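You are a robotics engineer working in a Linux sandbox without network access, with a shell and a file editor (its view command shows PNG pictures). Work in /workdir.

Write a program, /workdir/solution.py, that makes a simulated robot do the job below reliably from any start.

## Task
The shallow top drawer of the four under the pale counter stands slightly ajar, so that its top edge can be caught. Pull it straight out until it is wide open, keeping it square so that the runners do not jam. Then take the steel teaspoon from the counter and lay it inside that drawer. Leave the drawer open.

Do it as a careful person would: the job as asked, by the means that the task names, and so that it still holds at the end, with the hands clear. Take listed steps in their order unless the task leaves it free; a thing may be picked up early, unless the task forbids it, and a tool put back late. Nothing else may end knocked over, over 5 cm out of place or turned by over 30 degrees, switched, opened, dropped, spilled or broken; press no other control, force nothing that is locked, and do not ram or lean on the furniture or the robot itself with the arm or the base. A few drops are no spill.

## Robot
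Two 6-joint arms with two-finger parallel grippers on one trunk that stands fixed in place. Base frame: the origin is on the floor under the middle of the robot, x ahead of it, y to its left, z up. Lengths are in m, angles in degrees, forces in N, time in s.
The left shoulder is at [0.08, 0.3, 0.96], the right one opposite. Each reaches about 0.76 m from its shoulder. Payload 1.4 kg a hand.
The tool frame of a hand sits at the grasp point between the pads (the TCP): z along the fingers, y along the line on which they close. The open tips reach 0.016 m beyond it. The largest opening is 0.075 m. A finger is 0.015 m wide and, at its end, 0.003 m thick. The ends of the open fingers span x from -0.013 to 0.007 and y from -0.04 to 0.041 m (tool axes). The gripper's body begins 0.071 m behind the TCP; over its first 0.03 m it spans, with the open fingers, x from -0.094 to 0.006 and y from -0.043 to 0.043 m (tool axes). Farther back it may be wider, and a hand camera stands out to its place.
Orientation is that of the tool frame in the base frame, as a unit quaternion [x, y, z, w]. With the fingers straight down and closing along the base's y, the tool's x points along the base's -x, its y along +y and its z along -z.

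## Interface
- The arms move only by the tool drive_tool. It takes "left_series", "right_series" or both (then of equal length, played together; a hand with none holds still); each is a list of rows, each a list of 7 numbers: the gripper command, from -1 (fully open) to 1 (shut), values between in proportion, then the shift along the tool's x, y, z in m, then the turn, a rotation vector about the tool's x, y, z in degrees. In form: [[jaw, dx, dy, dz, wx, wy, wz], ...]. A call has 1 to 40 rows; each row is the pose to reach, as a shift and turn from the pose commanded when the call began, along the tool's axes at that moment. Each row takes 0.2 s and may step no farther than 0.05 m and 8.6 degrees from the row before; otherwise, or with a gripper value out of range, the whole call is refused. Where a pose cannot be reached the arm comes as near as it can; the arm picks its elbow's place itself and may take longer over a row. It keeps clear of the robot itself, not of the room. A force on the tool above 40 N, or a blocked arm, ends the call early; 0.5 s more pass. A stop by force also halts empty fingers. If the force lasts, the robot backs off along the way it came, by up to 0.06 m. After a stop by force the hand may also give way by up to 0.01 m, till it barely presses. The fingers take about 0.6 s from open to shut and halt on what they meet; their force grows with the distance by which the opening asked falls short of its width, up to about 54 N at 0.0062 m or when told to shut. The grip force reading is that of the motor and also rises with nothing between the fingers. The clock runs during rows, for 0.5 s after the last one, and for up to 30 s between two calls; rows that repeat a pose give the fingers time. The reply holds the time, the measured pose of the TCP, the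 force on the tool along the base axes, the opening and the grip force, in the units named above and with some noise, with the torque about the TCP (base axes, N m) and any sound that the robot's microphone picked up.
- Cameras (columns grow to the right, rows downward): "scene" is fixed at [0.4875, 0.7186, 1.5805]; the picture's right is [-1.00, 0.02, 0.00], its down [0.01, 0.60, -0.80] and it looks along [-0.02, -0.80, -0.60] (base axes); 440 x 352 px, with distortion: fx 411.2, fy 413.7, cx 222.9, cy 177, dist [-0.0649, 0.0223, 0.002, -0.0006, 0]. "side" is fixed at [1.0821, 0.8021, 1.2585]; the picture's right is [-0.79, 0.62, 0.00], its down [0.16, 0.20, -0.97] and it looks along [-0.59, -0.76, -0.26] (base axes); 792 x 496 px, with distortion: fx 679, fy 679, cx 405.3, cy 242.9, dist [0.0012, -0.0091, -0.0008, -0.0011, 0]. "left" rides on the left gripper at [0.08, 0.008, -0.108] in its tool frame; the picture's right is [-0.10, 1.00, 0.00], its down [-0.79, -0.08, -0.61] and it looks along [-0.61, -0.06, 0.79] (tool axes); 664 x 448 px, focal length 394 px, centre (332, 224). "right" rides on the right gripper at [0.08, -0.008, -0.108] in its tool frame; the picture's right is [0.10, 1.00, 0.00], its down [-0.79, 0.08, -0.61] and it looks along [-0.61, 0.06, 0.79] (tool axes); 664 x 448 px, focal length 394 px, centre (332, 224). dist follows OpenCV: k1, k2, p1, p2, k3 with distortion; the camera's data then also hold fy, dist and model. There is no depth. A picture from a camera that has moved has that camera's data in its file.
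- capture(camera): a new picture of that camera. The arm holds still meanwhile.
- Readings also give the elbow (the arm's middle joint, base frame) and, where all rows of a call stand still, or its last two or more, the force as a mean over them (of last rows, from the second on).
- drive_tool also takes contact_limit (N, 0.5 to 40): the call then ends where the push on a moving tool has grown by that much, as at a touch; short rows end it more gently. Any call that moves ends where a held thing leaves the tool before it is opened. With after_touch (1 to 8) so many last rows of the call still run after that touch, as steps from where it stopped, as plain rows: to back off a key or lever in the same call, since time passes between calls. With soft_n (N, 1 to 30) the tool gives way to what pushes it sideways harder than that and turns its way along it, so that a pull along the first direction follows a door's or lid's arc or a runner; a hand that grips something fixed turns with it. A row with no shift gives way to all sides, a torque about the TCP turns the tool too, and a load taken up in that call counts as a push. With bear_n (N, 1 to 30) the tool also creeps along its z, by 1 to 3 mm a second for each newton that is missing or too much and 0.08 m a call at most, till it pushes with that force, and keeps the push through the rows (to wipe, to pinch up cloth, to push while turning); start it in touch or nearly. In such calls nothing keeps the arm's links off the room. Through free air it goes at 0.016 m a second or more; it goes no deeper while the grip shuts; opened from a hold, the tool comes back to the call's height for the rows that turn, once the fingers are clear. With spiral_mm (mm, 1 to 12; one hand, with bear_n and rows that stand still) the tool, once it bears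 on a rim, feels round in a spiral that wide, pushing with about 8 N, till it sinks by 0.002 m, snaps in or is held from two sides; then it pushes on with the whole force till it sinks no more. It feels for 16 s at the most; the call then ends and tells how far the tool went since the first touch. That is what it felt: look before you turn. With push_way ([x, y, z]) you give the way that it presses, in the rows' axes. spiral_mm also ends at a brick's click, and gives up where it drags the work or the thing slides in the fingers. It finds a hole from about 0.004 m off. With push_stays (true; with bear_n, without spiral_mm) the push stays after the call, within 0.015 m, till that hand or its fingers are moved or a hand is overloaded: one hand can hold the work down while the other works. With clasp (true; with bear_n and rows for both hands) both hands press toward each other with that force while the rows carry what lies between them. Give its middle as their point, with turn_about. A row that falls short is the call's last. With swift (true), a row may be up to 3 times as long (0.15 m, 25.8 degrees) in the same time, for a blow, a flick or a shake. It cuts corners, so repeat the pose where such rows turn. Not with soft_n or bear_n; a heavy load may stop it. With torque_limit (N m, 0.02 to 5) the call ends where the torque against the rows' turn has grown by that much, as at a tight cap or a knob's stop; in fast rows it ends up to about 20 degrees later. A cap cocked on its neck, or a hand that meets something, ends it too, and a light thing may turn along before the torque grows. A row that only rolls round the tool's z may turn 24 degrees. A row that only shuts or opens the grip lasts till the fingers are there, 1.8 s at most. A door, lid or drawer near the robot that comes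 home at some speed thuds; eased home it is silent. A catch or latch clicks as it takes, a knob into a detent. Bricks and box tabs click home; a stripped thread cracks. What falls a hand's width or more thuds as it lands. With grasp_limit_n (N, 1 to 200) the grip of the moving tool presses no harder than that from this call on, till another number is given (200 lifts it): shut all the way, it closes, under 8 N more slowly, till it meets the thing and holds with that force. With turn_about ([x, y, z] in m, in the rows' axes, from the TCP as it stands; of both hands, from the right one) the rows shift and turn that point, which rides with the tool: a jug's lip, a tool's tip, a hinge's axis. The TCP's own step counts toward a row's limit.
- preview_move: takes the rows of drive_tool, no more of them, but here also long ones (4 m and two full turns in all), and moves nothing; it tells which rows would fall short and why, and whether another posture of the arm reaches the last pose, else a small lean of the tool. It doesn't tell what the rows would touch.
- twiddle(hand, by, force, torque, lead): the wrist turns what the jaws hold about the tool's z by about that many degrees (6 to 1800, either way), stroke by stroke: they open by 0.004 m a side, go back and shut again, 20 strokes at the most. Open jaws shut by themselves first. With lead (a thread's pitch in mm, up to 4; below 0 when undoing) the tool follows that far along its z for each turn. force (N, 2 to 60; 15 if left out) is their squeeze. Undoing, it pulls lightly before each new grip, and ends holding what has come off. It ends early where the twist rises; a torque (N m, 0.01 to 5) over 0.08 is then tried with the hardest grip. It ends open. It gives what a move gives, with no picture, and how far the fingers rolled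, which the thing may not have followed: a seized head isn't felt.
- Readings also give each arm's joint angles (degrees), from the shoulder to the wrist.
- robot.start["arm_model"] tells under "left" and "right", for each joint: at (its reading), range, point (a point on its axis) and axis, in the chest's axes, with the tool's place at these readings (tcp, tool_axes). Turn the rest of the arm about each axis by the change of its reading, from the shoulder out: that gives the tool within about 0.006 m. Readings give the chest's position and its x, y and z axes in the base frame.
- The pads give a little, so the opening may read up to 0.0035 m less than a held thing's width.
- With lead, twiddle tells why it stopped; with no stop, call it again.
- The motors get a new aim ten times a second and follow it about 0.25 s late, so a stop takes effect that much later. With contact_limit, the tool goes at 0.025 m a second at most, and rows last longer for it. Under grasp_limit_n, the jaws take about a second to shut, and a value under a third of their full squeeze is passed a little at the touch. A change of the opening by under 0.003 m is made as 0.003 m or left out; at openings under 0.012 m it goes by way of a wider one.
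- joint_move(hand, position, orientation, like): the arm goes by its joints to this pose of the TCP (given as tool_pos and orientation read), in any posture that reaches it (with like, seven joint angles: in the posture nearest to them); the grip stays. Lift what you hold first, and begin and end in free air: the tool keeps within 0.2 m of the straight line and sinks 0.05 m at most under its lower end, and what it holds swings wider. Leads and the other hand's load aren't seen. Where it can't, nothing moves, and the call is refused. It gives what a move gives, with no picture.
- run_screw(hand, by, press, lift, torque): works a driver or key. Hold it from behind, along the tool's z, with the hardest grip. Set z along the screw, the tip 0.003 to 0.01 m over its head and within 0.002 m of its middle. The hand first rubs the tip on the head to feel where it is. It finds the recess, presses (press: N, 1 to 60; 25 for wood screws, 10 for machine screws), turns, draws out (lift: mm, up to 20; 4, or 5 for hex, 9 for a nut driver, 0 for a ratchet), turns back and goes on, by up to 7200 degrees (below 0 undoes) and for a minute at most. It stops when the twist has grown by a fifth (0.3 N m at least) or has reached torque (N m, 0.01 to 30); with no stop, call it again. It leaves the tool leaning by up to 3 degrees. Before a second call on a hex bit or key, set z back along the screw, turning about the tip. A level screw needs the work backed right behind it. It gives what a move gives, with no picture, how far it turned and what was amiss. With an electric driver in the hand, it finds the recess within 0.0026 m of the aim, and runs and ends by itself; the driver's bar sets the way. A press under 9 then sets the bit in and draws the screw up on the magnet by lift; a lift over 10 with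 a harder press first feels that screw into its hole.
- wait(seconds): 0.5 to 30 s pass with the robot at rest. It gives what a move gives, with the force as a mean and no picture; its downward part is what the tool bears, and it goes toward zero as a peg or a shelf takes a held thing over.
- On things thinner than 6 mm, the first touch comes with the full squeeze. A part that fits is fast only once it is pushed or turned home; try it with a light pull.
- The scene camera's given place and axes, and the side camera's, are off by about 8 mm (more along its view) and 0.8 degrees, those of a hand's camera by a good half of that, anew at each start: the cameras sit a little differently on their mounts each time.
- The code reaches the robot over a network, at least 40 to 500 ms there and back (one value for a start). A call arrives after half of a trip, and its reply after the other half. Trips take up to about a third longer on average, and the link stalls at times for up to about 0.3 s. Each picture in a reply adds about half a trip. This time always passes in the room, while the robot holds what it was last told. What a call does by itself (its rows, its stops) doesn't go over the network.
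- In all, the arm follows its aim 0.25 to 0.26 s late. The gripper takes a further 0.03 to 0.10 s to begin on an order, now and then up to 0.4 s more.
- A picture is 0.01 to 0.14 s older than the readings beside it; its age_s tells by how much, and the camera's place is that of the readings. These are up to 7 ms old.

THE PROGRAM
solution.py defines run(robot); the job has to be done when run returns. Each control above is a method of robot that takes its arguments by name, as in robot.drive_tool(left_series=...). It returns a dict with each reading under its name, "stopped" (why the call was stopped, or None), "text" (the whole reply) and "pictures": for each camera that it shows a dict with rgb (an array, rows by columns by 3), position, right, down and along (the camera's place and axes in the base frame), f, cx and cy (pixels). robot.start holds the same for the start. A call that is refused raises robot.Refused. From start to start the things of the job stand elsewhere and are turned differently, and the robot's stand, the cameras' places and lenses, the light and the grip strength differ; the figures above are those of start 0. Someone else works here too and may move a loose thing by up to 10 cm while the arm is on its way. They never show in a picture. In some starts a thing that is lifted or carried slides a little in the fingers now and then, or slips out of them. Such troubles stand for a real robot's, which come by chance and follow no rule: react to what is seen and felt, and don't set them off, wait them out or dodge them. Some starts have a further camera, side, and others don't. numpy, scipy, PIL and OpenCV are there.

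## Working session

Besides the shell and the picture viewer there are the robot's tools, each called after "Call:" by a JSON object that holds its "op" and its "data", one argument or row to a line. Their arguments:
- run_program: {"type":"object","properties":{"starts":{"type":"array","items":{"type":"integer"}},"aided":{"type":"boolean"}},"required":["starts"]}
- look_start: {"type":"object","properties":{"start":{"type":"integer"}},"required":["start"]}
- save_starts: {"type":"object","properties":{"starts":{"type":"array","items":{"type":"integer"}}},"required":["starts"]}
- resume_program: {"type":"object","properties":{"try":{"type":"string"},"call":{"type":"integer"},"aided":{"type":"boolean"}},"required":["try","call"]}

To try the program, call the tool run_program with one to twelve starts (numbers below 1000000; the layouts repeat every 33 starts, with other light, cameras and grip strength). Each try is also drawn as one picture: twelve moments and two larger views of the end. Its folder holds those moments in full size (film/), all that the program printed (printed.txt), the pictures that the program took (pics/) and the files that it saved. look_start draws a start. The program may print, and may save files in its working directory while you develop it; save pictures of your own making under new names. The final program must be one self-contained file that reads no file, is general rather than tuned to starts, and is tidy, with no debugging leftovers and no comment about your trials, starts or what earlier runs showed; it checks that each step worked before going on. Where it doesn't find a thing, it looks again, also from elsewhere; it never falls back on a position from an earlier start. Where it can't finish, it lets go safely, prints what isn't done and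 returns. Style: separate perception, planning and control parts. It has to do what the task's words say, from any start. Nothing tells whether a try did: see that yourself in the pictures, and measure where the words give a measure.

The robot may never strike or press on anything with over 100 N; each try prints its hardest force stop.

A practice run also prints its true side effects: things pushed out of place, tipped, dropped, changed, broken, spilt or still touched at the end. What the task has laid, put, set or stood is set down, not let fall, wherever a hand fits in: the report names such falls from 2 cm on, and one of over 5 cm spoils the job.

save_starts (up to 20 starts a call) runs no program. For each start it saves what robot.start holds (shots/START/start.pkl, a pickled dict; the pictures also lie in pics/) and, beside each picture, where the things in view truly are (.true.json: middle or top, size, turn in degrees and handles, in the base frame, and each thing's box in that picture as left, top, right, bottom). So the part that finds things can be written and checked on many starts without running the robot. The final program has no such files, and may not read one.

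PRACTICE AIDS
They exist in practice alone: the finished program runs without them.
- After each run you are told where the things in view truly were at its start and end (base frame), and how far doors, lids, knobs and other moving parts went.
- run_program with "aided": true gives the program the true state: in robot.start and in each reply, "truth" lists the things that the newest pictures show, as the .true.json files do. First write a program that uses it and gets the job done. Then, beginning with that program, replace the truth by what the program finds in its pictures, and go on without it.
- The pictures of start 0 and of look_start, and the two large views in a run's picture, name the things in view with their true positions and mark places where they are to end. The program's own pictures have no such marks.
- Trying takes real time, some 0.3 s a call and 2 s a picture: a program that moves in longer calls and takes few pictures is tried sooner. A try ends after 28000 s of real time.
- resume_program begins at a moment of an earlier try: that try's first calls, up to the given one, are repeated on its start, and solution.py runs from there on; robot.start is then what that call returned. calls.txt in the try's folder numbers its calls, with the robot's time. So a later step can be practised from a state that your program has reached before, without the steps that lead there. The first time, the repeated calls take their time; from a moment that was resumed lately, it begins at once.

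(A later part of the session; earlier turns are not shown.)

```bash
cd /workdir && ls && wc -l src/* && cat src/a_geom.py src/b_edges.py src/c_hand.py
```

```text
R.pkl
__pycache__
ba.py
cam.py
dbg.py
e1.py
e2.py
e3.py
e4.py
e5.py
err12.pkl
err31.pkl
err5.pkl
explib.py
fing.pkl
kin.py
lib.py
mk.sh
mont.py
o12.txt
o31.txt
o5.txt
old_geom.py
pics
runs
shots
showlog.py
solution.py
src
src_bak1
start0
summ.py
t1.py
t10.py
t11.py
t12.py
t13.py
t14.py
t15.py
t16.py
t17.py
t18.py
t19.py
t2.py
t20.py
t21.py
t22.py
t3.py
t4.py
t5.py
t6.py
t7.py
t8.py
t9.py
v
  148 src/a_geom.py
  163 src/b_edges.py
   70 src/c_hand.py
   78 src/d_cabinet.py
  176 src/e_site.py
   59 src/f_things.py
  176 src/p_plan.py
   89 src/r_arm.py
   82 src/s_job.py
   44 src/x_arm.py
   45 src/y_dev.py
 1130 total
import cv2
import numpy as np
from scipy.spatial.transform import Rotation

UP = np.array([0.0, 0.0, 1.0])
HANDS = ("left", "right")


# ======================================================================
# Geometry
# ======================================================================

def unit(v):
    v = np.asarray(v, float)
    return v / np.linalg.norm(v, axis=-1, keepdims=True)


def turn(axis, degrees):
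    """Rotation matrix about an axis; a stack of them for an array of angles."""
    return Rotation.from_rotvec(np.multiply.outer(np.radians(degrees), unit(axis))).as_matrix()


def heading(degrees):
    a = np.radians(degrees)
    return np.stack([np.cos(a), np.sin(a), np.zeros_like(a)], -1)


def azimuth(v):
    return np.degrees(np.arctan2(v[..., 1], v[..., 0]))


def wrap(degrees):
    return (degrees + 180.0) % 360.0 - 180.0


def grid(*axes):
    return [a.ravel() for a in np.meshgrid(*axes, indexing="ij")]


def tool_axes(toward, tilt, bank=0.0, roll=0.0):
    """Tool orientation: fingers down, then raised by `tilt` toward an azimuth,
    banked about that azimuth and rolled about the fingers."""
    down = np.diag([-1.0, 1.0, -1.0])
    return turn(UP, toward) @ turn([1, 0, 0], bank) @ turn([0, -1, 0], tilt) @ down @ turn(UP, roll)


class Pose:
    """A rigid placement (position p, rotation matrix R), or a stack of them."""

    def __init__(self, p=(0.0, 0.0, 0.0), R=np.eye(3)):
        p, R = np.asarray(p, float), np.asarray(R, float)
        stack = np.broadcast_shapes(p.shape[:-1], R.shape[:-2])
        self.p, self.R = np.broadcast_to(p, stack + (3,)).copy(), np.broadcast_to(R, stack + (3, 3)).copy()

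    def __getitem__(self, index):
        return Pose(self.p[index], self.R[index])

    def __matmul__(self, other):
        return Pose(self.p + (self.R @ other.p[..., None])[..., 0], self.R @ other.R)

    def inverse(self):
        return Pose(R=self.R.swapaxes(-1, -2)) @ Pose(-self.p)

    def to_world(self, points):
        return np.asarray(points, float) @ self.R.swapaxes(-1, -2) + (self.p[:, None] if self.p.ndim > 1 else self.p)

    def to_local(self, points):
        return self.inverse().to_world(points)

    def shifted(self, by):
        return Pose(self.p + by, self.R)

    def backed_off(self, by):
        return self.shifted(-by * self.R[..., 2])

    def nudged(self, x):
        """Shifted by x[:3] and turned about its own origin by the rotation vector x[3:6]."""
        return Pose(self.p + x[..., :3], Rotation.from_rotvec(x[..., 3:6]).as_matrix() @ self.R)

    def way_to(self, other):
        """The nudge that turns this pose into the other."""
        rotation = Rotation.from_matrix(other.R @ self.R.swapaxes(-1, -2))
        return np.concatenate([other.p - self.p, rotation.as_rotvec()], -1)

    def line_to(self, other, count=20):
        return self.nudged(np.outer(np.linspace(0, 1, count), self.way_to(other)))


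class Kinematics:
    """Forward and closed-form inverse kinematics of one arm, from the robot's arm model."""

    LIVE = [0, 1, 3, 4, 5, 6]
    UPRIGHT = np.array([0.0, 0.0, 90.0, 0.0, 90.0, 0.0])

    def __init__(self, model, chest):
        self.at = np.array(model["at"], float)[self.LIVE]
        self.range = np.array(model["range"], float)[self.LIVE]
        self.points = chest.to_world(np.array(model["point"], float)[self.LIVE])
        self.axes = unit(np.array(model["axis"], float)[self.LIVE] @ chest.R.T)
        self.tool = chest @ Pose(model["tcp"], Rotation.from_matrix(np.transpose(model["tool_axes"])).as_matrix())
        links = self.links(self.UPRIGHT)
        points = np.array([link.to_world(point) for link, point in zip(links, self.points)])
        axes = np.array([link.R @ axis for link, axis in zip(links, self.axes)])
        wrist = np.array([points[4, 0], points[0, 1], points[5, 2]])
        self.upright, self.base = self.forward(self.UPRIGHT), points[0]
        self.signs = np.sign([axes[0, 2], axes[4, 2], axes[5, 0]])
        self.wrist_in_tool = self.upright.to_local(wrist)
        planar = [complex(p[0] - self.base[0], p[2]) for p in (points[1], points[2], points[3], wrist)]
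        self.shoulder = planar[0]
        self.upper_arm, self.forearm, self.knuckle = np.diff(planar)

    def links(self, q):
        """How far each link has moved from where the model shows it."""
        links = [Pose()]
        for point, axis, angle in zip(self.points, self.axes, (q - self.at).T):
            R = turn(axis, angle)
            links.append(links[-1] @ Pose(point - R @ point, R))
        return links[1:]

    def forward(self, q):
        return self.links(q)[-1] @ self.tool

    def inverse(self, pose):
        """Elbow-up joint angles, and by how many mm the arm could stretch further."""
        wrist = pose.p + pose.R @ self.wrist_in_tool
        radial = wrist - self.base
        yaw = azimuth(radial)
        M = turn(UP, -yaw) @ pose.R @ self.upright.R.T
        pitch = np.arctan2(-M[..., 2, 0], M[..., 0, 0])
        swing = np.degrees(np.arcsin(np.clip(M[..., 1, 0], -1, 1)))
        roll = np.degrees(np.arctan2(-M[..., 1, 2], M[..., 1, 1]))
        span = np.hypot(radial[..., 0], radial[..., 1]) + 1j * wrist[..., 2] - self.shoulder
        span = span - self.knuckle * np.exp(-1j * pitch)
        a, b = abs(self.upper_arm), abs(self.forearm)
        bend = np.arccos(np.clip((abs(span) ** 2 - a * a - b * b) / (2 * a * b), -1, 1))
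        lift = np.angle(self.upper_arm) - np.angle(span) + np.angle(a + b * np.exp(-1j * bend))
        elbow = bend + np.angle(self.forearm / self.upper_arm)
        q = self.UPRIGHT + np.stack([self.signs[0] * yaw, np.degrees(lift), np.degrees(elbow),
                                     wrap(np.degrees(pitch - lift - elbow)),
                                     self.signs[1] * swing, self.signs[2] * roll], -1)
        return q, (a + b - abs(span)) * 1000.0

    def slack(self, q):
        """How far joint angles are from a joint's end (degrees) or from a straight elbow (mm)."""
        a, b = abs(self.upper_arm), abs(self.forearm)
        bend = np.radians(q[..., 2] - self.UPRIGHT[2]) - np.angle(self.forearm / self.upper_arm)
        stretch = np.sign(bend) * (a + b - abs(a + b * np.exp(1j * bend))) * 1000.0
        return np.minimum(np.minimum(q - self.range[:, 0], self.range[:, 1] - q).min(-1) - 4.0, stretch - 2.0)


# ======================================================================
# Perception: fitting outlines of known shapes to pictures
# ======================================================================

class Picture:
    """A hand-camera picture, prepared for finding edges in it."""

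    SECTORS, CONTRAST = 16, 0.015

    def __init__(self, data):
        self.f, self.centre = float(data["f"]), np.array([data["cx"], data["cy"]]) - 0.5
        axes = Rotation.from_matrix(np.c_[data["right"], data["down"], data["along"]]).as_matrix()
        self.camera = Pose(data["position"], axes)
        self.rgb = np.asarray(data["rgb"], np.float32)
        self.log = cv2.GaussianBlur(np.log(self.rgb + 0.12 * np.median(self.rgb) + 1.0), (0, 0), 0.7)
        self.open = np.ones(self.rgb.shape[:2], bool)
        self.edges, self.widened = self.find_edges(), {}

    def project(self, points):
        """Pixels of points given in the camera's frame."""
        return points[..., :2] / np.maximum(points[..., 2:], 0.01) * self.f + self.centre

    def rays(self, pixels):
        flat = (np.asarray(pixels, float) - self.centre) / self.f
        return np.concatenate([flat, np.ones_like(flat[..., :1])], -1)

    def shows(self, pixels):
        x, y = np.rint(np.moveaxis(pixels, -1, 0)).astype(int)
        h, w = self.open.shape
        return (x >= 3) & (y >= 3) & (x < w - 3) & (y < h - 3) & self.open[y.clip(0, h - 1), x.clip(0, w - 1)]

    def sample(self, image, pixels):
        flat = np.float32(pixels).reshape(len(pixels), -1, 2)
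        values = cv2.remap(image, flat, None, cv2.INTER_LINEAR, borderMode=cv2.BORDER_REPLICATE)
        return values.reshape(pixels.shape[:-1] + image.shape[2:])

    def find_edges(self):
        """Per direction, 0..255: first how much it brightens that way, then how much it changes at all."""
        smooth = cv2.GaussianBlur(self.log, (0, 0), 1.0)
        gx, gy = (cv2.Sobel(smooth, cv2.CV_32F, *d) / 8 for d in ((1, 0), (0, 1)))
        mean, maps = np.full((1, 3), 1 / 3), []
        for c, s, _ in np.float32(heading(np.arange(self.SECTORS // 2) * 360 / self.SECTORS)):
            along = gx * c + gy * s
            rise, change = cv2.transform(along, mean), cv2.transform(np.abs(along), mean)
            strength = np.maximum([rise, -rise, change] - 1.5 * cv2.transform(np.abs(gy * c - gx * s), mean), 0) ** 2
            maps.append(np.uint8(255 * strength / (strength + self.CONTRAST ** 2)))
        return np.concatenate(np.stack(maps, 1))

    def edges_within(self, blur):
        """The edge maps, widened by so many pixels, and the mean of each."""
        if blur not in self.widened:
            disc = cv2.getStructuringElement(cv2.MORPH_ELLIPSE, (blur | 1, blur | 1))
            wide = np.stack([cv2.GaussianBlur(cv2.dilate(m * self.open, disc), (0, 0), blur / 2.5) for m in self.edges])
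            self.widened[blur] = wide, wide.mean((1, 2), where=self.open)
        return self.widened[blur]

    def hide(self, hidden):
        self.open, self.widened = ~hidden, {}


class Outline:
    """Points on a shape's visible edges, each with a tangent, an outward direction,
    whether the inside is known to be the darker side, and a part label."""

    def __init__(self, rows):
        columns = [np.concatenate(c) for c in zip(*rows)]
        self.points, self.tangents, self.outward, self.dark, self.part = columns

    def only(self, keep):
        return Outline([[c[keep] for c in (self.points, self.tangents, self.outward, self.dark, self.part)]])

    @staticmethod
    def row(points, tangents, outward, dark, part):
        points = np.atleast_2d(points)
        n = len(points)
        return (points, np.broadcast_to(unit(tangents), (n, 3)), np.broadcast_to(outward, (n, 3)),
                np.full(n, dark), np.full(n, part, object))

    @staticmethod
    def line(a, b, count, outward=UP, dark=False, part=""):
        a, b = np.array(a, float), np.array(b, float)
        return Outline.row(a + np.outer((np.arange(count) + 0.5) / count, b - a), b - a, outward, dark, part)


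class Fit:
    """Finds the parameters x, normally spread about zero by `spread`, for which an outline lies on a
    picture's edges. place(points, x) gives the points in the camera's frame, also for a stack of x."""

    def __init__(self, picture, outline, place, spread):
        self.picture, self.outline, self.place, self.spread = picture, outline, place, np.asarray(spread, float)
        self.x = np.zeros(len(self.spread))
        self.matched = self.visible = np.zeros(len(outline.points), bool)
        self.covariance = np.diag(self.spread ** 2)

    def pixels(self, x, lean=0.0):
        return self.picture.project(self.place(self.outline.points + lean, x))

    def normals(self, x):
        here, ahead, beside = (self.pixels(x, 1e-4 * d) for d in (0.0, self.outline.tangents, self.outline.outward))
        n = unit((ahead - here + 1e-12)[..., ::-1] * [1, -1])
        return here, n * np.where((n * (beside - here)).sum(-1, keepdims=True) < 0, -1.0, 1.0)

    def evidence(self, pixels, normals, blur):
        """For each point, how much of an edge with that normal there is near that pixel."""
        (maps, means), sectors = self.picture.edges_within(blur), self.picture.SECTORS
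        sector = np.rint(azimuth(normals) / 360 * sectors).astype(int) % sectors
        layer = np.where(self.outline.dark, sector, sectors + sector % (sectors // 2))
        col, row = np.rint(np.moveaxis(pixels, -1, 0)).astype(int)
        found = maps[layer, row.clip(0, maps.shape[1] - 1), col.clip(0, maps.shape[2] - 1)]
        return (found - means[layer]) / 255 * self.picture.shows(pixels)

    def search(self, blurs=(12, 7, 4, 2), tries=3000, weight=60.0):
        """Annealed random search, from coarse to fine."""
        rng = np.random.default_rng(0)
        xs = self.x + rng.standard_normal((2 * tries, len(self.x))) * self.spread
        for blur in np.repeat(blurs, 2).tolist():
            evidence = self.evidence(self.pixels(xs), self.normals(self.x)[1], blur).mean(1)
            best = xs[np.argsort(0.5 * ((xs / self.spread) ** 2).sum(1) - weight * evidence)[:tries // 40]]
            self.x = best[0]
            a, b, c = best[rng.integers(len(best), size=(3, tries))]
            jitter = rng.standard_normal(a.shape) * self.spread * blur / 150
            xs = np.r_[best, a + (b - c) * rng.uniform(0, 0.6, (tries, 1)) + jitter]
        return self

    def offsets(self, here, normals, reach):
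        """Distance along each normal to the likeliest edge, and whether there is one."""
        steps = np.arange(-reach - 2, reach + 3)
        sideways = normals[:, ::-1] * [1, -1]
        px = (here[:, None, None] + steps[:, None, None] * normals[:, None, None]
              + np.arange(-2, 3)[:, None] * sideways[:, None, None])
        profile = self.picture.sample(self.picture.log, px).mean(2)
        slope = (profile[:, 2:] - profile[:, :-2]) / 2
        strength = np.where(self.outline.dark[:, None], slope.mean(2), np.abs(slope).mean(2))
        left, mid, right = strength[:, :-2], strength[:, 1:-1], strength[:, 2:]
        merit = np.sqrt(np.maximum(mid, 0)) * (mid >= left) * (mid >= right) / (1 + (steps[2:-2] / reach) ** 2)
        at = np.arange(len(here)), merit.argmax(1)
        fine = (right[at] - left[at]) / np.maximum(2 * (2 * mid[at] - left[at] - right[at]), 1e-9)
        return steps[2:-2][at[1]] + fine.clip(-0.5, 0.5), merit[at] ** 2 > self.picture.CONTRAST * 0.7

    def refine(self, reaches=(5, 4, 3, 2, 2), noise=1.5):
        """Robust Gauss-Newton steps that pull the outline onto the nearest edges."""
        for reach in reaches:
            here, normals = self.normals(self.x)
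            offsets, found = self.offsets(here, normals, reach)
            self.visible = self.picture.shows(here)
            J = ((self.pixels(self.x + np.diag(self.spread) * 1e-3) - here) * normals).sum(2).T * 1e3
            step = np.zeros(len(self.x))
            for _ in range(5):
                miss = offsets - J @ step
                weights = found * self.visible / (1 + (miss / (0.4 * reach)) ** 2) ** 2 / noise ** 2
                information = (J.T * weights) @ J + np.eye(len(step))
                step = np.linalg.solve(information, J.T @ (weights * offsets) - self.x / self.spread)
            self.x = self.x + step * self.spread
        self.matched = found & self.visible & (np.abs(miss) < 1.3)
        self.covariance = np.linalg.inv(information) * np.outer(self.spread, self.spread)
        return self

    def share(self, part=None):
        """The share of the visible outline (or of one part of it) that lies on edges."""
        chosen = self.visible if part is None else self.visible & (self.outline.part == part)
        return (self.matched & chosen).sum() / max(chosen.sum(), 4)


class Gripper:
    """The shape of a gripper in its tool frame. The fingers' y is counted from the pad outward."""

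    WIDEST, PINCH_POINT = 0.075, np.array([0.0, 0.0, 0.011])
    OUTER_EDGE = np.array([[0.0064, 0.0023, 0.0153], [0.0064, 0.0071, -0.0118], [0.0064, 0.0203, -0.044]])
    INNER_EDGE = np.array([[0.0054, 0.0002, 0.0164], [-0.006, 0.0002, 0.0172],
                           [-0.0261, 0.0002, -0.009], [-0.0391, 0.0002, -0.03]])
    ROOT = np.array([[0.006, 0.0235, -0.06], [0.006, 0.0, -0.07], [-0.06, 0.0, -0.06]])
    RAIL = np.array([[0.003, -0.1, -0.059], [0.003, 0.1, -0.059]])
    WRIST = np.array([[-0.044, 0.0, z, 0.036] for z in (-0.125, -0.17, -0.21)] + [[-0.11, 0.0, -0.175, 0.042]])
    CAMERA = np.array([[0.04, 0.0, -0.122, 0.01], [0.0885, 0.0, -0.119, 0.017]])
    LENS = np.array([0.08, 0.0, -0.108])

    @classmethod
    def finger(cls, points, opening, side):
        return (points + [0.0, opening / 2, 0.0]) * [1, side, 1]

    @classmethod
    def fingertips(cls, opening):
        """Spheres (x, y, z, radius) on the fingers' ends."""
        corners = np.r_[cls.OUTER_EDGE[:1], cls.INNER_EDGE[1:2]]
        return np.c_[np.concatenate([cls.finger(corners, opening, side) for side in (-1, 1)]), np.zeros(4)]

    @classmethod
    def spheres(cls, opening):
        """Spheres that cover the rest of the fingers, the gripper's body, the wrist and the camera."""
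        corners = np.r_[cls.OUTER_EDGE[1:], cls.INNER_EDGE[2:], cls.ROOT]
        fingers = np.concatenate([cls.finger(corners, opening, side) for side in (-1, 1)])
        body = np.stack(grid([-0.08, -0.045, -0.008], [-0.04, 0.0, 0.04], [-0.085], [0.016]), 1)
        return np.r_[np.c_[fingers, np.zeros(len(fingers))], body, cls.WRIST, cls.CAMERA]

    @classmethod
    def outline(cls, opening):
        rows = []
        for side in (-1, 1):
            outer, inner = (cls.finger(edge, opening, side) for edge in (cls.OUTER_EDGE, cls.INNER_EDGE))
            rows += [Outline.line(a, b, 10, [0, side, 0], True) for a, b in zip(outer, outer[1:])]
            rows += [Outline.line(a, b, n, [0, -side, 0], True) for a, b, n in zip(inner, inner[1:], (4, 10, 8))]
            rows.append(Outline.line(outer[0], inner[0], 2, [0, 0, 1], True))
        return Outline(rows)


class HandCamera:
    """Where a camera really sits on its gripper, measured on the fingers that it sees."""

    SPREAD = np.array([0.005, 0.005, 0.009, 0.008, 0.008, 0.008])

    def __init__(self, picture, tool):
        self.nominal = tool.inverse() @ picture.camera
        self.mount, self.share = self.nominal, 0.0

    def calibrate(self, picture, opening):
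        to_camera = self.nominal.inverse()
        fit = Fit(picture, Gripper.outline(opening), lambda points, x: to_camera.nudged(x).to_world(points),
                  self.SPREAD).search(tries=1000).refine()
        if fit.share() > max(self.share, 0.5):
            self.mount, self.share = to_camera.nudged(fit.x).inverse(), fit.share()

    def mask(self, picture, opening):
        """Marks the pixels that the gripper hides."""
        hidden = np.zeros(picture.open.shape, np.uint8)
        corners = np.r_[Gripper.OUTER_EDGE, Gripper.INNER_EDGE, Gripper.ROOT]
        for side in (-1, 1):
            pixels = picture.project(self.mount.to_local(Gripper.finger(corners, opening, side)))
            cv2.fillConvexPoly(hidden, cv2.convexHull(np.int32(pixels)), 1)
        rail = picture.project(self.mount.to_local(Gripper.RAIL))
        cv2.fillConvexPoly(hidden, np.int32(np.r_[rail, rail[::-1] + [0, 1000]]), 1)
        picture.hide(cv2.dilate(hidden, cv2.getStructuringElement(cv2.MORPH_ELLIPSE, (11, 11))) > 0)
```

```bash
cd /workdir && cat src/d_cabinet.py src/e_site.py src/f_things.py
```

```text
class Cabinet:
    """The shape of the drawer unit. Its frame lies on the floor under the counter's edge, in the middle
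    of the drawers: x is the way they slide out, y runs along the counter, z is up."""

    TOP, SLAB_BOTTOM, EDGE, FREE_END, DEPTH = 0.910, 0.8815, 0.0014, -0.3136, 0.6
    BAR_HEIGHTS, BAR_HALF, BAR_RADIUS, POST = (0.805, 0.6583, 0.5114, 0.3858), 0.0998, 0.0056, 0.0804
    FACE, FRONT_BACK, FRONT_HALF, FRONT_BOTTOM, FRONT_TOP = -0.0386, -0.0568, 0.2918, 0.7333, 0.8771
    GAPS = (0.585, 0.438)
    INNER_FRONT, INNER_HALF, WALL, WALL_TOP, FLOOR = -0.066, 0.2444, 0.0118, 0.8483, 0.7697
    TRAVEL = 0.475

    @classmethod
    def boxes(cls, opening):
        """Solid parts as (low corner, high corner)."""
        outer = cls.INNER_HALF + cls.WALL
        inner_front = opening + cls.INNER_FRONT
        return np.array([
            [[-cls.DEPTH, cls.FREE_END, cls.SLAB_BOTTOM], [cls.EDGE, 1.2, cls.TOP]],
            [[-cls.DEPTH, -cls.FRONT_HALF, 0.0], [cls.FACE, 1.2, cls.FRONT_BOTTOM]],
            [[-cls.DEPTH, cls.FRONT_HALF, 0.0], [cls.FACE, 1.2, cls.SLAB_BOTTOM]],
            [[opening + cls.FRONT_BACK, -cls.FRONT_HALF, cls.FRONT_BOTTOM],
             [opening + cls.FACE, cls.FRONT_HALF, cls.FRONT_TOP]],
            [[-cls.DEPTH, -outer, cls.FLOOR - cls.WALL], [inner_front, outer, cls.FLOOR]],
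            [[-cls.DEPTH, -outer, cls.FLOOR], [inner_front, -cls.INNER_HALF, cls.WALL_TOP]],
            [[-cls.DEPTH, cls.INNER_HALF, cls.FLOOR], [inner_front, outer, cls.WALL_TOP]]])

    @classmethod
    def hides(cls, points, eye, opening):
        """Which points cannot be seen from the eye."""
        low, high = (cls.boxes(opening) + [[0.001], [-0.001]]).transpose(1, 0, 2)
        way = (eye - points)[:, None] + 1e-12
        a, b = (low - points[:, None]) / way, (high - points[:, None]) / way
        enter, leave = np.minimum(a, b).max(2).clip(0), np.maximum(a, b).min(2).clip(max=1)
        return (enter < leave).any(1)

    @staticmethod
    def rod(a, b, radius, count, eye, part):
        """Both flanks of a dark rod."""
        a, b = np.array(a, float), np.array(b, float)
        side = unit(np.cross(b - a, a - eye))
        return [Outline.line(a + s * radius * side, b + s * radius * side, count, s * side, True, part) for s in (-1, 1)]

    @classmethod
    def handle(cls, x, z, count, eye, part):
        rows = cls.rod([x, -cls.BAR_HALF, z], [x, cls.BAR_HALF, z], cls.BAR_RADIUS, count, eye, part)
        away = unit(([x, 0, z] - eye) * [1, 0, 1])
        side = np.cross([0, 1, 0], away)
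        for s in (-1, 1):
            end = [x, s * cls.BAR_HALF, z] + cls.BAR_RADIUS * away * np.sign(s * eye[1] - cls.BAR_HALF)
            rows.append(Outline.line(end - 0.002 * side, end + 0.002 * side, 2, [0, s, 0], True, part))
            rows += cls.rod([x + cls.FACE, s * cls.POST, z], [x - 0.012, s * cls.POST, z], 0.0045, 2, eye, part)
        return rows

    @classmethod
    def outline(cls, eye, opening):
        """What is seen from the eye. The parts "handle", "front" and "box" move with the drawer."""
        line, half = Outline.line, cls.FRONT_HALF
        rows = cls.handle(opening, cls.BAR_HEIGHTS[0], 16, eye, "handle")
        for z in cls.BAR_HEIGHTS[1:]:
            rows += cls.handle(0.0, z, 8, eye, "lower")
        for z in cls.GAPS:
            rows += cls.rod([cls.FACE, -half, z], [cls.FACE, half, z], 0.002, 8, eye, "gap")
        rows += cls.rod([cls.FACE, half + 0.002, 0.3], [cls.FACE, half + 0.002, 0.73], 0.002, 8, eye, "gap")
        for z in (cls.TOP, cls.SLAB_BOTTOM):
            rows.append(line([cls.EDGE, cls.FREE_END, z], [cls.EDGE, 0.6, z], 40, part="slab"))
        rows.append(line([cls.EDGE, cls.FREE_END, cls.TOP], [-0.4, cls.FREE_END, cls.TOP], 12, part="slab"))
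        face, back = opening + cls.FACE, opening + cls.FRONT_BACK
        for x, z in ((face, cls.FRONT_TOP), (face, cls.FRONT_BOTTOM), (back, cls.FRONT_TOP)):
            rows.append(line([x, -half, z], [x, half, z], 20, part="front"))
        for s in (-1, 1):
            rows.append(line([face, s * half, cls.FRONT_BOTTOM], [face, s * half, cls.FRONT_TOP], 6, [0, s, 0], part="front"))
            for y in (cls.INNER_HALF, cls.INNER_HALF + cls.WALL):
                rows.append(line([-0.1, s * y, cls.WALL_TOP], [back, s * y, cls.WALL_TOP], 12, part="wall"))
            rows.append(line([-0.1, s * cls.INNER_HALF, cls.FLOOR], [back, s * cls.INNER_HALF, cls.FLOOR], 12, part="wall"))
        outline = Outline(rows)
        return outline.only(~cls.hides(outline.points, eye, opening))


class View:
    """A picture, with the joint angles at which it was taken and the camera's place on the hand."""

    def __init__(self, hand, picture, joints, mount):
        self.hand, self.picture, self.joints, self.mount = hand, picture, joints, mount


class Sighting:
    """The cabinet's outline fitted to a view. It gives the tool's pose in the cabinet's frame and the
    drawer's opening, starting from a guess of both and the 7 x 7 covariance of that guess."""

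    def __init__(self, view, tool, opening, covariance):
        self.view, self.guess, self.guessed_opening = view, tool, opening
        self.root = np.linalg.cholesky(covariance)
        self.fit = self.aim(np.zeros(7)).search().refine()
        self.fit = self.aim(self.fit.x).refine((3, 2, 2))
        self.tool, self.opening = self.decode(self.fit.x)
        self.covariance = self.root @ self.fit.covariance @ self.root.T
        self.share, self.count = self.fit.share(), self.fit.matched.sum()

    def decode(self, x):
        change = self.root @ x
        return self.guess.nudged(change), self.guessed_opening + change[6]

    def aim(self, x):
        tool, opening = self.decode(x)
        camera, picture = tool @ self.view.mount, self.view.picture
        outline = Cabinet.outline(camera.p, opening)
        off_centre = np.abs(picture.project(camera.to_local(outline.points)) - picture.centre)
        outline = outline.only((off_centre < picture.centre + 40).all(1))
        slides = np.isin(outline.part, ("handle", "front"))[:, None] * [1.0, 0.0, 0.0]

        def place(points, x):
            change = x @ self.root.T
            points = points + slides * (self.guessed_opening + change[..., 6, None, None] - opening)
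            return (self.guess.nudged(change) @ self.view.mount).to_local(points)

        fit = Fit(picture, outline, place, np.ones(7))
        fit.x = x
        return fit


def dark_strokes(picture):
    """The two end pixels of each thin, dark, straight stroke, longest first."""
    grey = picture.log.mean(2)
    depth = cv2.morphologyEx(grey, cv2.MORPH_BLACKHAT, cv2.getStructuringElement(cv2.MORPH_ELLIPSE, (21, 21)))
    dark = cv2.morphologyEx(np.uint8((depth > 0.35) & picture.open), cv2.MORPH_OPEN, np.ones((3, 3)))
    count, labels = cv2.connectedComponents(dark)
    strokes = []
    for label in range(1, count):
        pixels = np.argwhere(labels == label)[:, ::-1].astype(np.float32)
        if len(pixels) > 100:
            along, centre = cv2.fitLine(pixels, cv2.DIST_L1, 0, 0.01, 0.01).reshape(2, 2)
            reach = (pixels - centre) @ along
            if np.ptp(reach) ** 2 > 5 * len(pixels):
                strokes.append((np.ptp(reach), centre + np.outer([reach.min(), reach.max()], along)))
    return [ends for _, ends in sorted(strokes, key=lambda stroke: -stroke[0])]


def search_cabinet(view, tool):
    """Takes each dark stroke for one of the bar handles, until the whole cabinet fits the picture."""
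    camera, ajar = tool @ view.mount, 0.04
    guesses = []
    for ends in dark_strokes(view.picture)[:8]:
        rays = view.picture.rays(ends) @ camera.R.T
        if rays[:, 2].max() > -0.1:
            continue
        rays /= -rays[:, 2:]
        drop = 2 * Cabinet.BAR_HALF / np.linalg.norm(rays[0] - rays[1])
        middle = camera.p + drop * rays.mean(0)
        out = unit(np.cross(rays[0] - rays[1], UP))
        axes = turn(UP, azimuth(out * np.sign(out @ (camera.p - middle))))
        for level, z in enumerate(Cabinet.BAR_HEIGHTS):
            bar = np.array([ajar * (level == 0), 0.0, z])
            misfit = abs(middle[2] - z) / drop
            if misfit < 0.3:
                guesses.append((misfit + 0.1 * level, bar, Pose(middle - axes @ bar, axes).inverse() @ tool))
    for _, bar, guess in sorted(guesses, key=lambda g: g[0])[:6]:
        about_bar = np.diag([0.012] * 3 + [0.07] * 3 + [0.025])
        about_bar[:3, 3:6] = 0.07 * np.cross(np.eye(3), guess.p - bar).T
        seen = Sighting(view, guess, ajar, about_bar @ about_bar.T)
        if seen.share > 0.75 and seen.count > 100 and seen.fit.share("handle") > 0.6 and seen.opening > -0.01:
            return seen
    return None


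class Site:
    """Where the cabinet stands, how far its drawer is out, and how each arm's readings err:
    one Kalman state, which every sighting of the cabinet refines."""

    ARM = {"left": slice(4, 19), "right": slice(19, 34)}
    ARM_SPREAD = np.r_[1.5, 2.0, 3.0, 3.0, 3.0, 3.0, [0.02] * 3, [0.002] * 3, [0.006] * 3]
    SPREAD = np.r_[0.05, 0.05, 8.0, 0.05, ARM_SPREAD, ARM_SPREAD]
    UNMODELLED = np.diag(np.r_[[0.0015] * 3, [0.004] * 3, 0.0005] ** 2)
    WORKING_POSTURES = np.array([[0.0, 25.0, 95.0, 60.0, 90.0, 0.0], [0.0, 60.0, 60.0, 20.0, 90.0, 0.0]])

    def __init__(self, kinematics):
        self.kinematics = kinematics
        self.x = np.zeros(len(self.SPREAD))
        information = np.diag(self.SPREAD ** -2.0)
        for hand in HANDS:
            for q in self.WORKING_POSTURES:
                tip = self.jacobian(hand, q)[:3, self.ARM[hand]] / 0.01
                information[self.ARM[hand], self.ARM[hand]] += tip.T @ tip
        self.covariance = np.linalg.inv(information)

    @property
    def opening(self):
        return self.x[3]

    @staticmethod
    def cabinet(x):
        return Pose([x[0], x[1], 0.0], turn(UP, x[2]))

    def shoulder(self, hand):
        return self.cabinet(self.x).to_local(self.kinematics[hand].base)

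    def tool(self, hand, q, x=None):
        """The tool's true pose, in the cabinet's frame, at these joint readings."""
        x = self.x if x is None else x
        error = x[self.ARM[hand]]
        flange = self.kinematics[hand].forward(q + error[:6]).shifted(error[6:9])
        return self.cabinet(x).inverse() @ flange @ Pose().nudged(error[9:])

    def joints(self, hand, tool):
        """The joint readings that bring the tool to a true pose, and their slack (below 0: out of reach)."""
        error = self.x[self.ARM[hand]]
        flange = self.cabinet(self.x) @ tool @ Pose().nudged(error[9:]).inverse()
        q, spare = self.kinematics[hand].inverse(flange.shifted(-error[6:9]))
        q = q - error[:6]
        return q, np.minimum(spare, self.kinematics[hand].slack(q))

    def camera(self, view):
        return self.tool(view.hand, view.joints) @ view.mount

    def jacobian(self, hand, q):
        here = self.tool(hand, q)
        H = np.zeros((7, len(self.x)))
        for i in np.r_[0:3, self.ARM[hand]]:
            step = np.eye(len(self.x))[i] * self.SPREAD[i] * 1e-3
            H[:6, i] = here.way_to(self.tool(hand, q, self.x + step)) / step[i]
        H[6, 3] = 1.0
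        return H

    def begin(self, seen):
        """Sets the cabinet where a first sighting puts it."""
        read = self.kinematics[seen.view.hand].forward(seen.view.joints)
        yaw = azimuth((read.R @ seen.tool.R.T)[:, 0])
        self.x[:4] = *(read.p - turn(UP, yaw) @ seen.tool.p)[:2], yaw, seen.opening
        self.absorb(seen)

    def absorb(self, seen):
        hand, q, prior = seen.view.hand, seen.view.joints, self.x
        for _ in range(3):
            H = self.jacobian(hand, q)
            miss = np.r_[self.tool(hand, q).way_to(seen.tool), seen.opening - self.opening] + H @ (self.x - prior)
            expected = H @ self.covariance @ H.T + self.UNMODELLED
            gain = self.covariance @ H.T @ np.linalg.inv(expected)
            self.x = prior + gain @ miss
        self.covariance -= gain @ (expected - seen.covariance) @ gain.T

    def observe(self, view):
        """Refines the state with a view. Returns the sighting, or None where the cabinet was not recognised."""
        H = self.jacobian(view.hand, view.joints)
        expected = H @ self.covariance @ H.T + self.UNMODELLED
        seen = Sighting(view, self.tool(view.hand, view.joints), self.opening, expected)
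        if seen.share < 0.55 or seen.count < 20:
            return None
        self.absorb(seen)
        return seen

    def drawer_moved(self, by, doubt):
        self.x[3] += by
        self.covariance[3, 3] += doubt ** 2


class Spoon:
    """The shape of the teaspoon. Its frame lies on the surface under its middle, with x toward the bowl."""

    LENGTH = 0.14
    HANDLE = np.array([[-0.068, 0.0035, 0.0035], [-0.058, 0.0046, 0.002], [-0.04, 0.0045, 0.004],
                       [-0.02, 0.0036, 0.008], [0.0, 0.0027, 0.012], [0.02, 0.0025, 0.0135]])
    BOWL, BOWL_RADII = np.array([0.047, 0.0, 0.012]), np.array([0.0235, 0.0145, 0.0])

    @classmethod
    def outline(cls):
        rim = heading(np.linspace(-160.0, 160.0, 24))
        rows = [Outline.row(cls.BOWL + rim * cls.BOWL_RADII, np.cross(UP, rim) * cls.BOWL_RADII, rim, False, "bowl")]
        for side in (-1, 1):
            edge = cls.HANDLE * [1, side, 1]
            rows += [Outline.line(a, b, 3, [0, side, 0], part="handle") for a, b in zip(edge, edge[1:])]
        rows.append(Outline.line([-0.07, -0.002, 0.004], [-0.07, 0.002, 0.004], 2, [-1, 0, 0], part="handle"))
        return Outline(rows)


class Mug:
    RADIUS, HEIGHT, HANDLE = 0.04, 0.095, 0.037


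def resting_places(camera, picture, opening, step):
    """A grid of the points on the counter and on the drawer's floor that a picture shows from near."""
    counter = grid(np.arange(-0.4, 0.01, step), np.arange(Cabinet.FREE_END, 0.8, step), [Cabinet.TOP])
    drawer = grid(np.arange(-0.1, opening + Cabinet.INNER_FRONT, step),
                  np.arange(-Cabinet.INNER_HALF, Cabinet.INNER_HALF, step), [Cabinet.FLOOR])
    points = np.r_[np.stack(counter, 1), np.stack(drawer, 1)]
    sight = camera.p - points
    pixels_per_metre = picture.f * sight[:, 2] / (sight ** 2).sum(1)
    points = points[picture.shows(picture.project(camera.to_local(points))) & (pixels_per_metre > 400)]
    return points[~Cabinet.hides(points, camera.p, opening)]


def spoon_candidates(picture, camera, opening):
    """Poses of the spoon that put its bowl on a glinting spot and its outline on edges, best first."""
    spots = resting_places(camera, picture, opening, 0.004)
    if len(spots) == 0:
        return []
    grey = picture.log.mean(2)
    glint = cv2.GaussianBlur(np.minimum(cv2.morphologyEx(grey, cv2.MORPH_GRADIENT, np.ones((3, 3))), 0.25), (0, 0), 1.5)

    def mean_glint(radius):
        ring = spots[:, None] + Spoon.BOWL[2] * UP + radius * heading(np.arange(0.0, 360.0, 45.0))
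        return picture.sample(glint, picture.project(camera.to_local(ring))).mean(1)

    spots = spots[np.argsort(mean_glint(0.032) - (mean_glint(0.006) + mean_glint(0.013)) / 2)[:400]]
    which, yaw = grid(np.arange(len(spots)), np.arange(0.0, 360.0, 5.0))
    poses = Pose(spots[which] - Spoon.BOWL[0] * heading(yaw), turn(UP, yaw))
    fit = Fit(picture, Spoon.outline(), lambda points, index: (camera.inverse() @ poses[index]).to_world(points), [1.0])
    score = fit.evidence(*fit.normals(slice(None)), 5).mean(1)
    found = []
    for _ in range(8):
        found.append(poses[score.argmax()])
        score[np.linalg.norm(poses.p - found[-1].p, axis=1) < 0.025] = -np.inf
    return found
```

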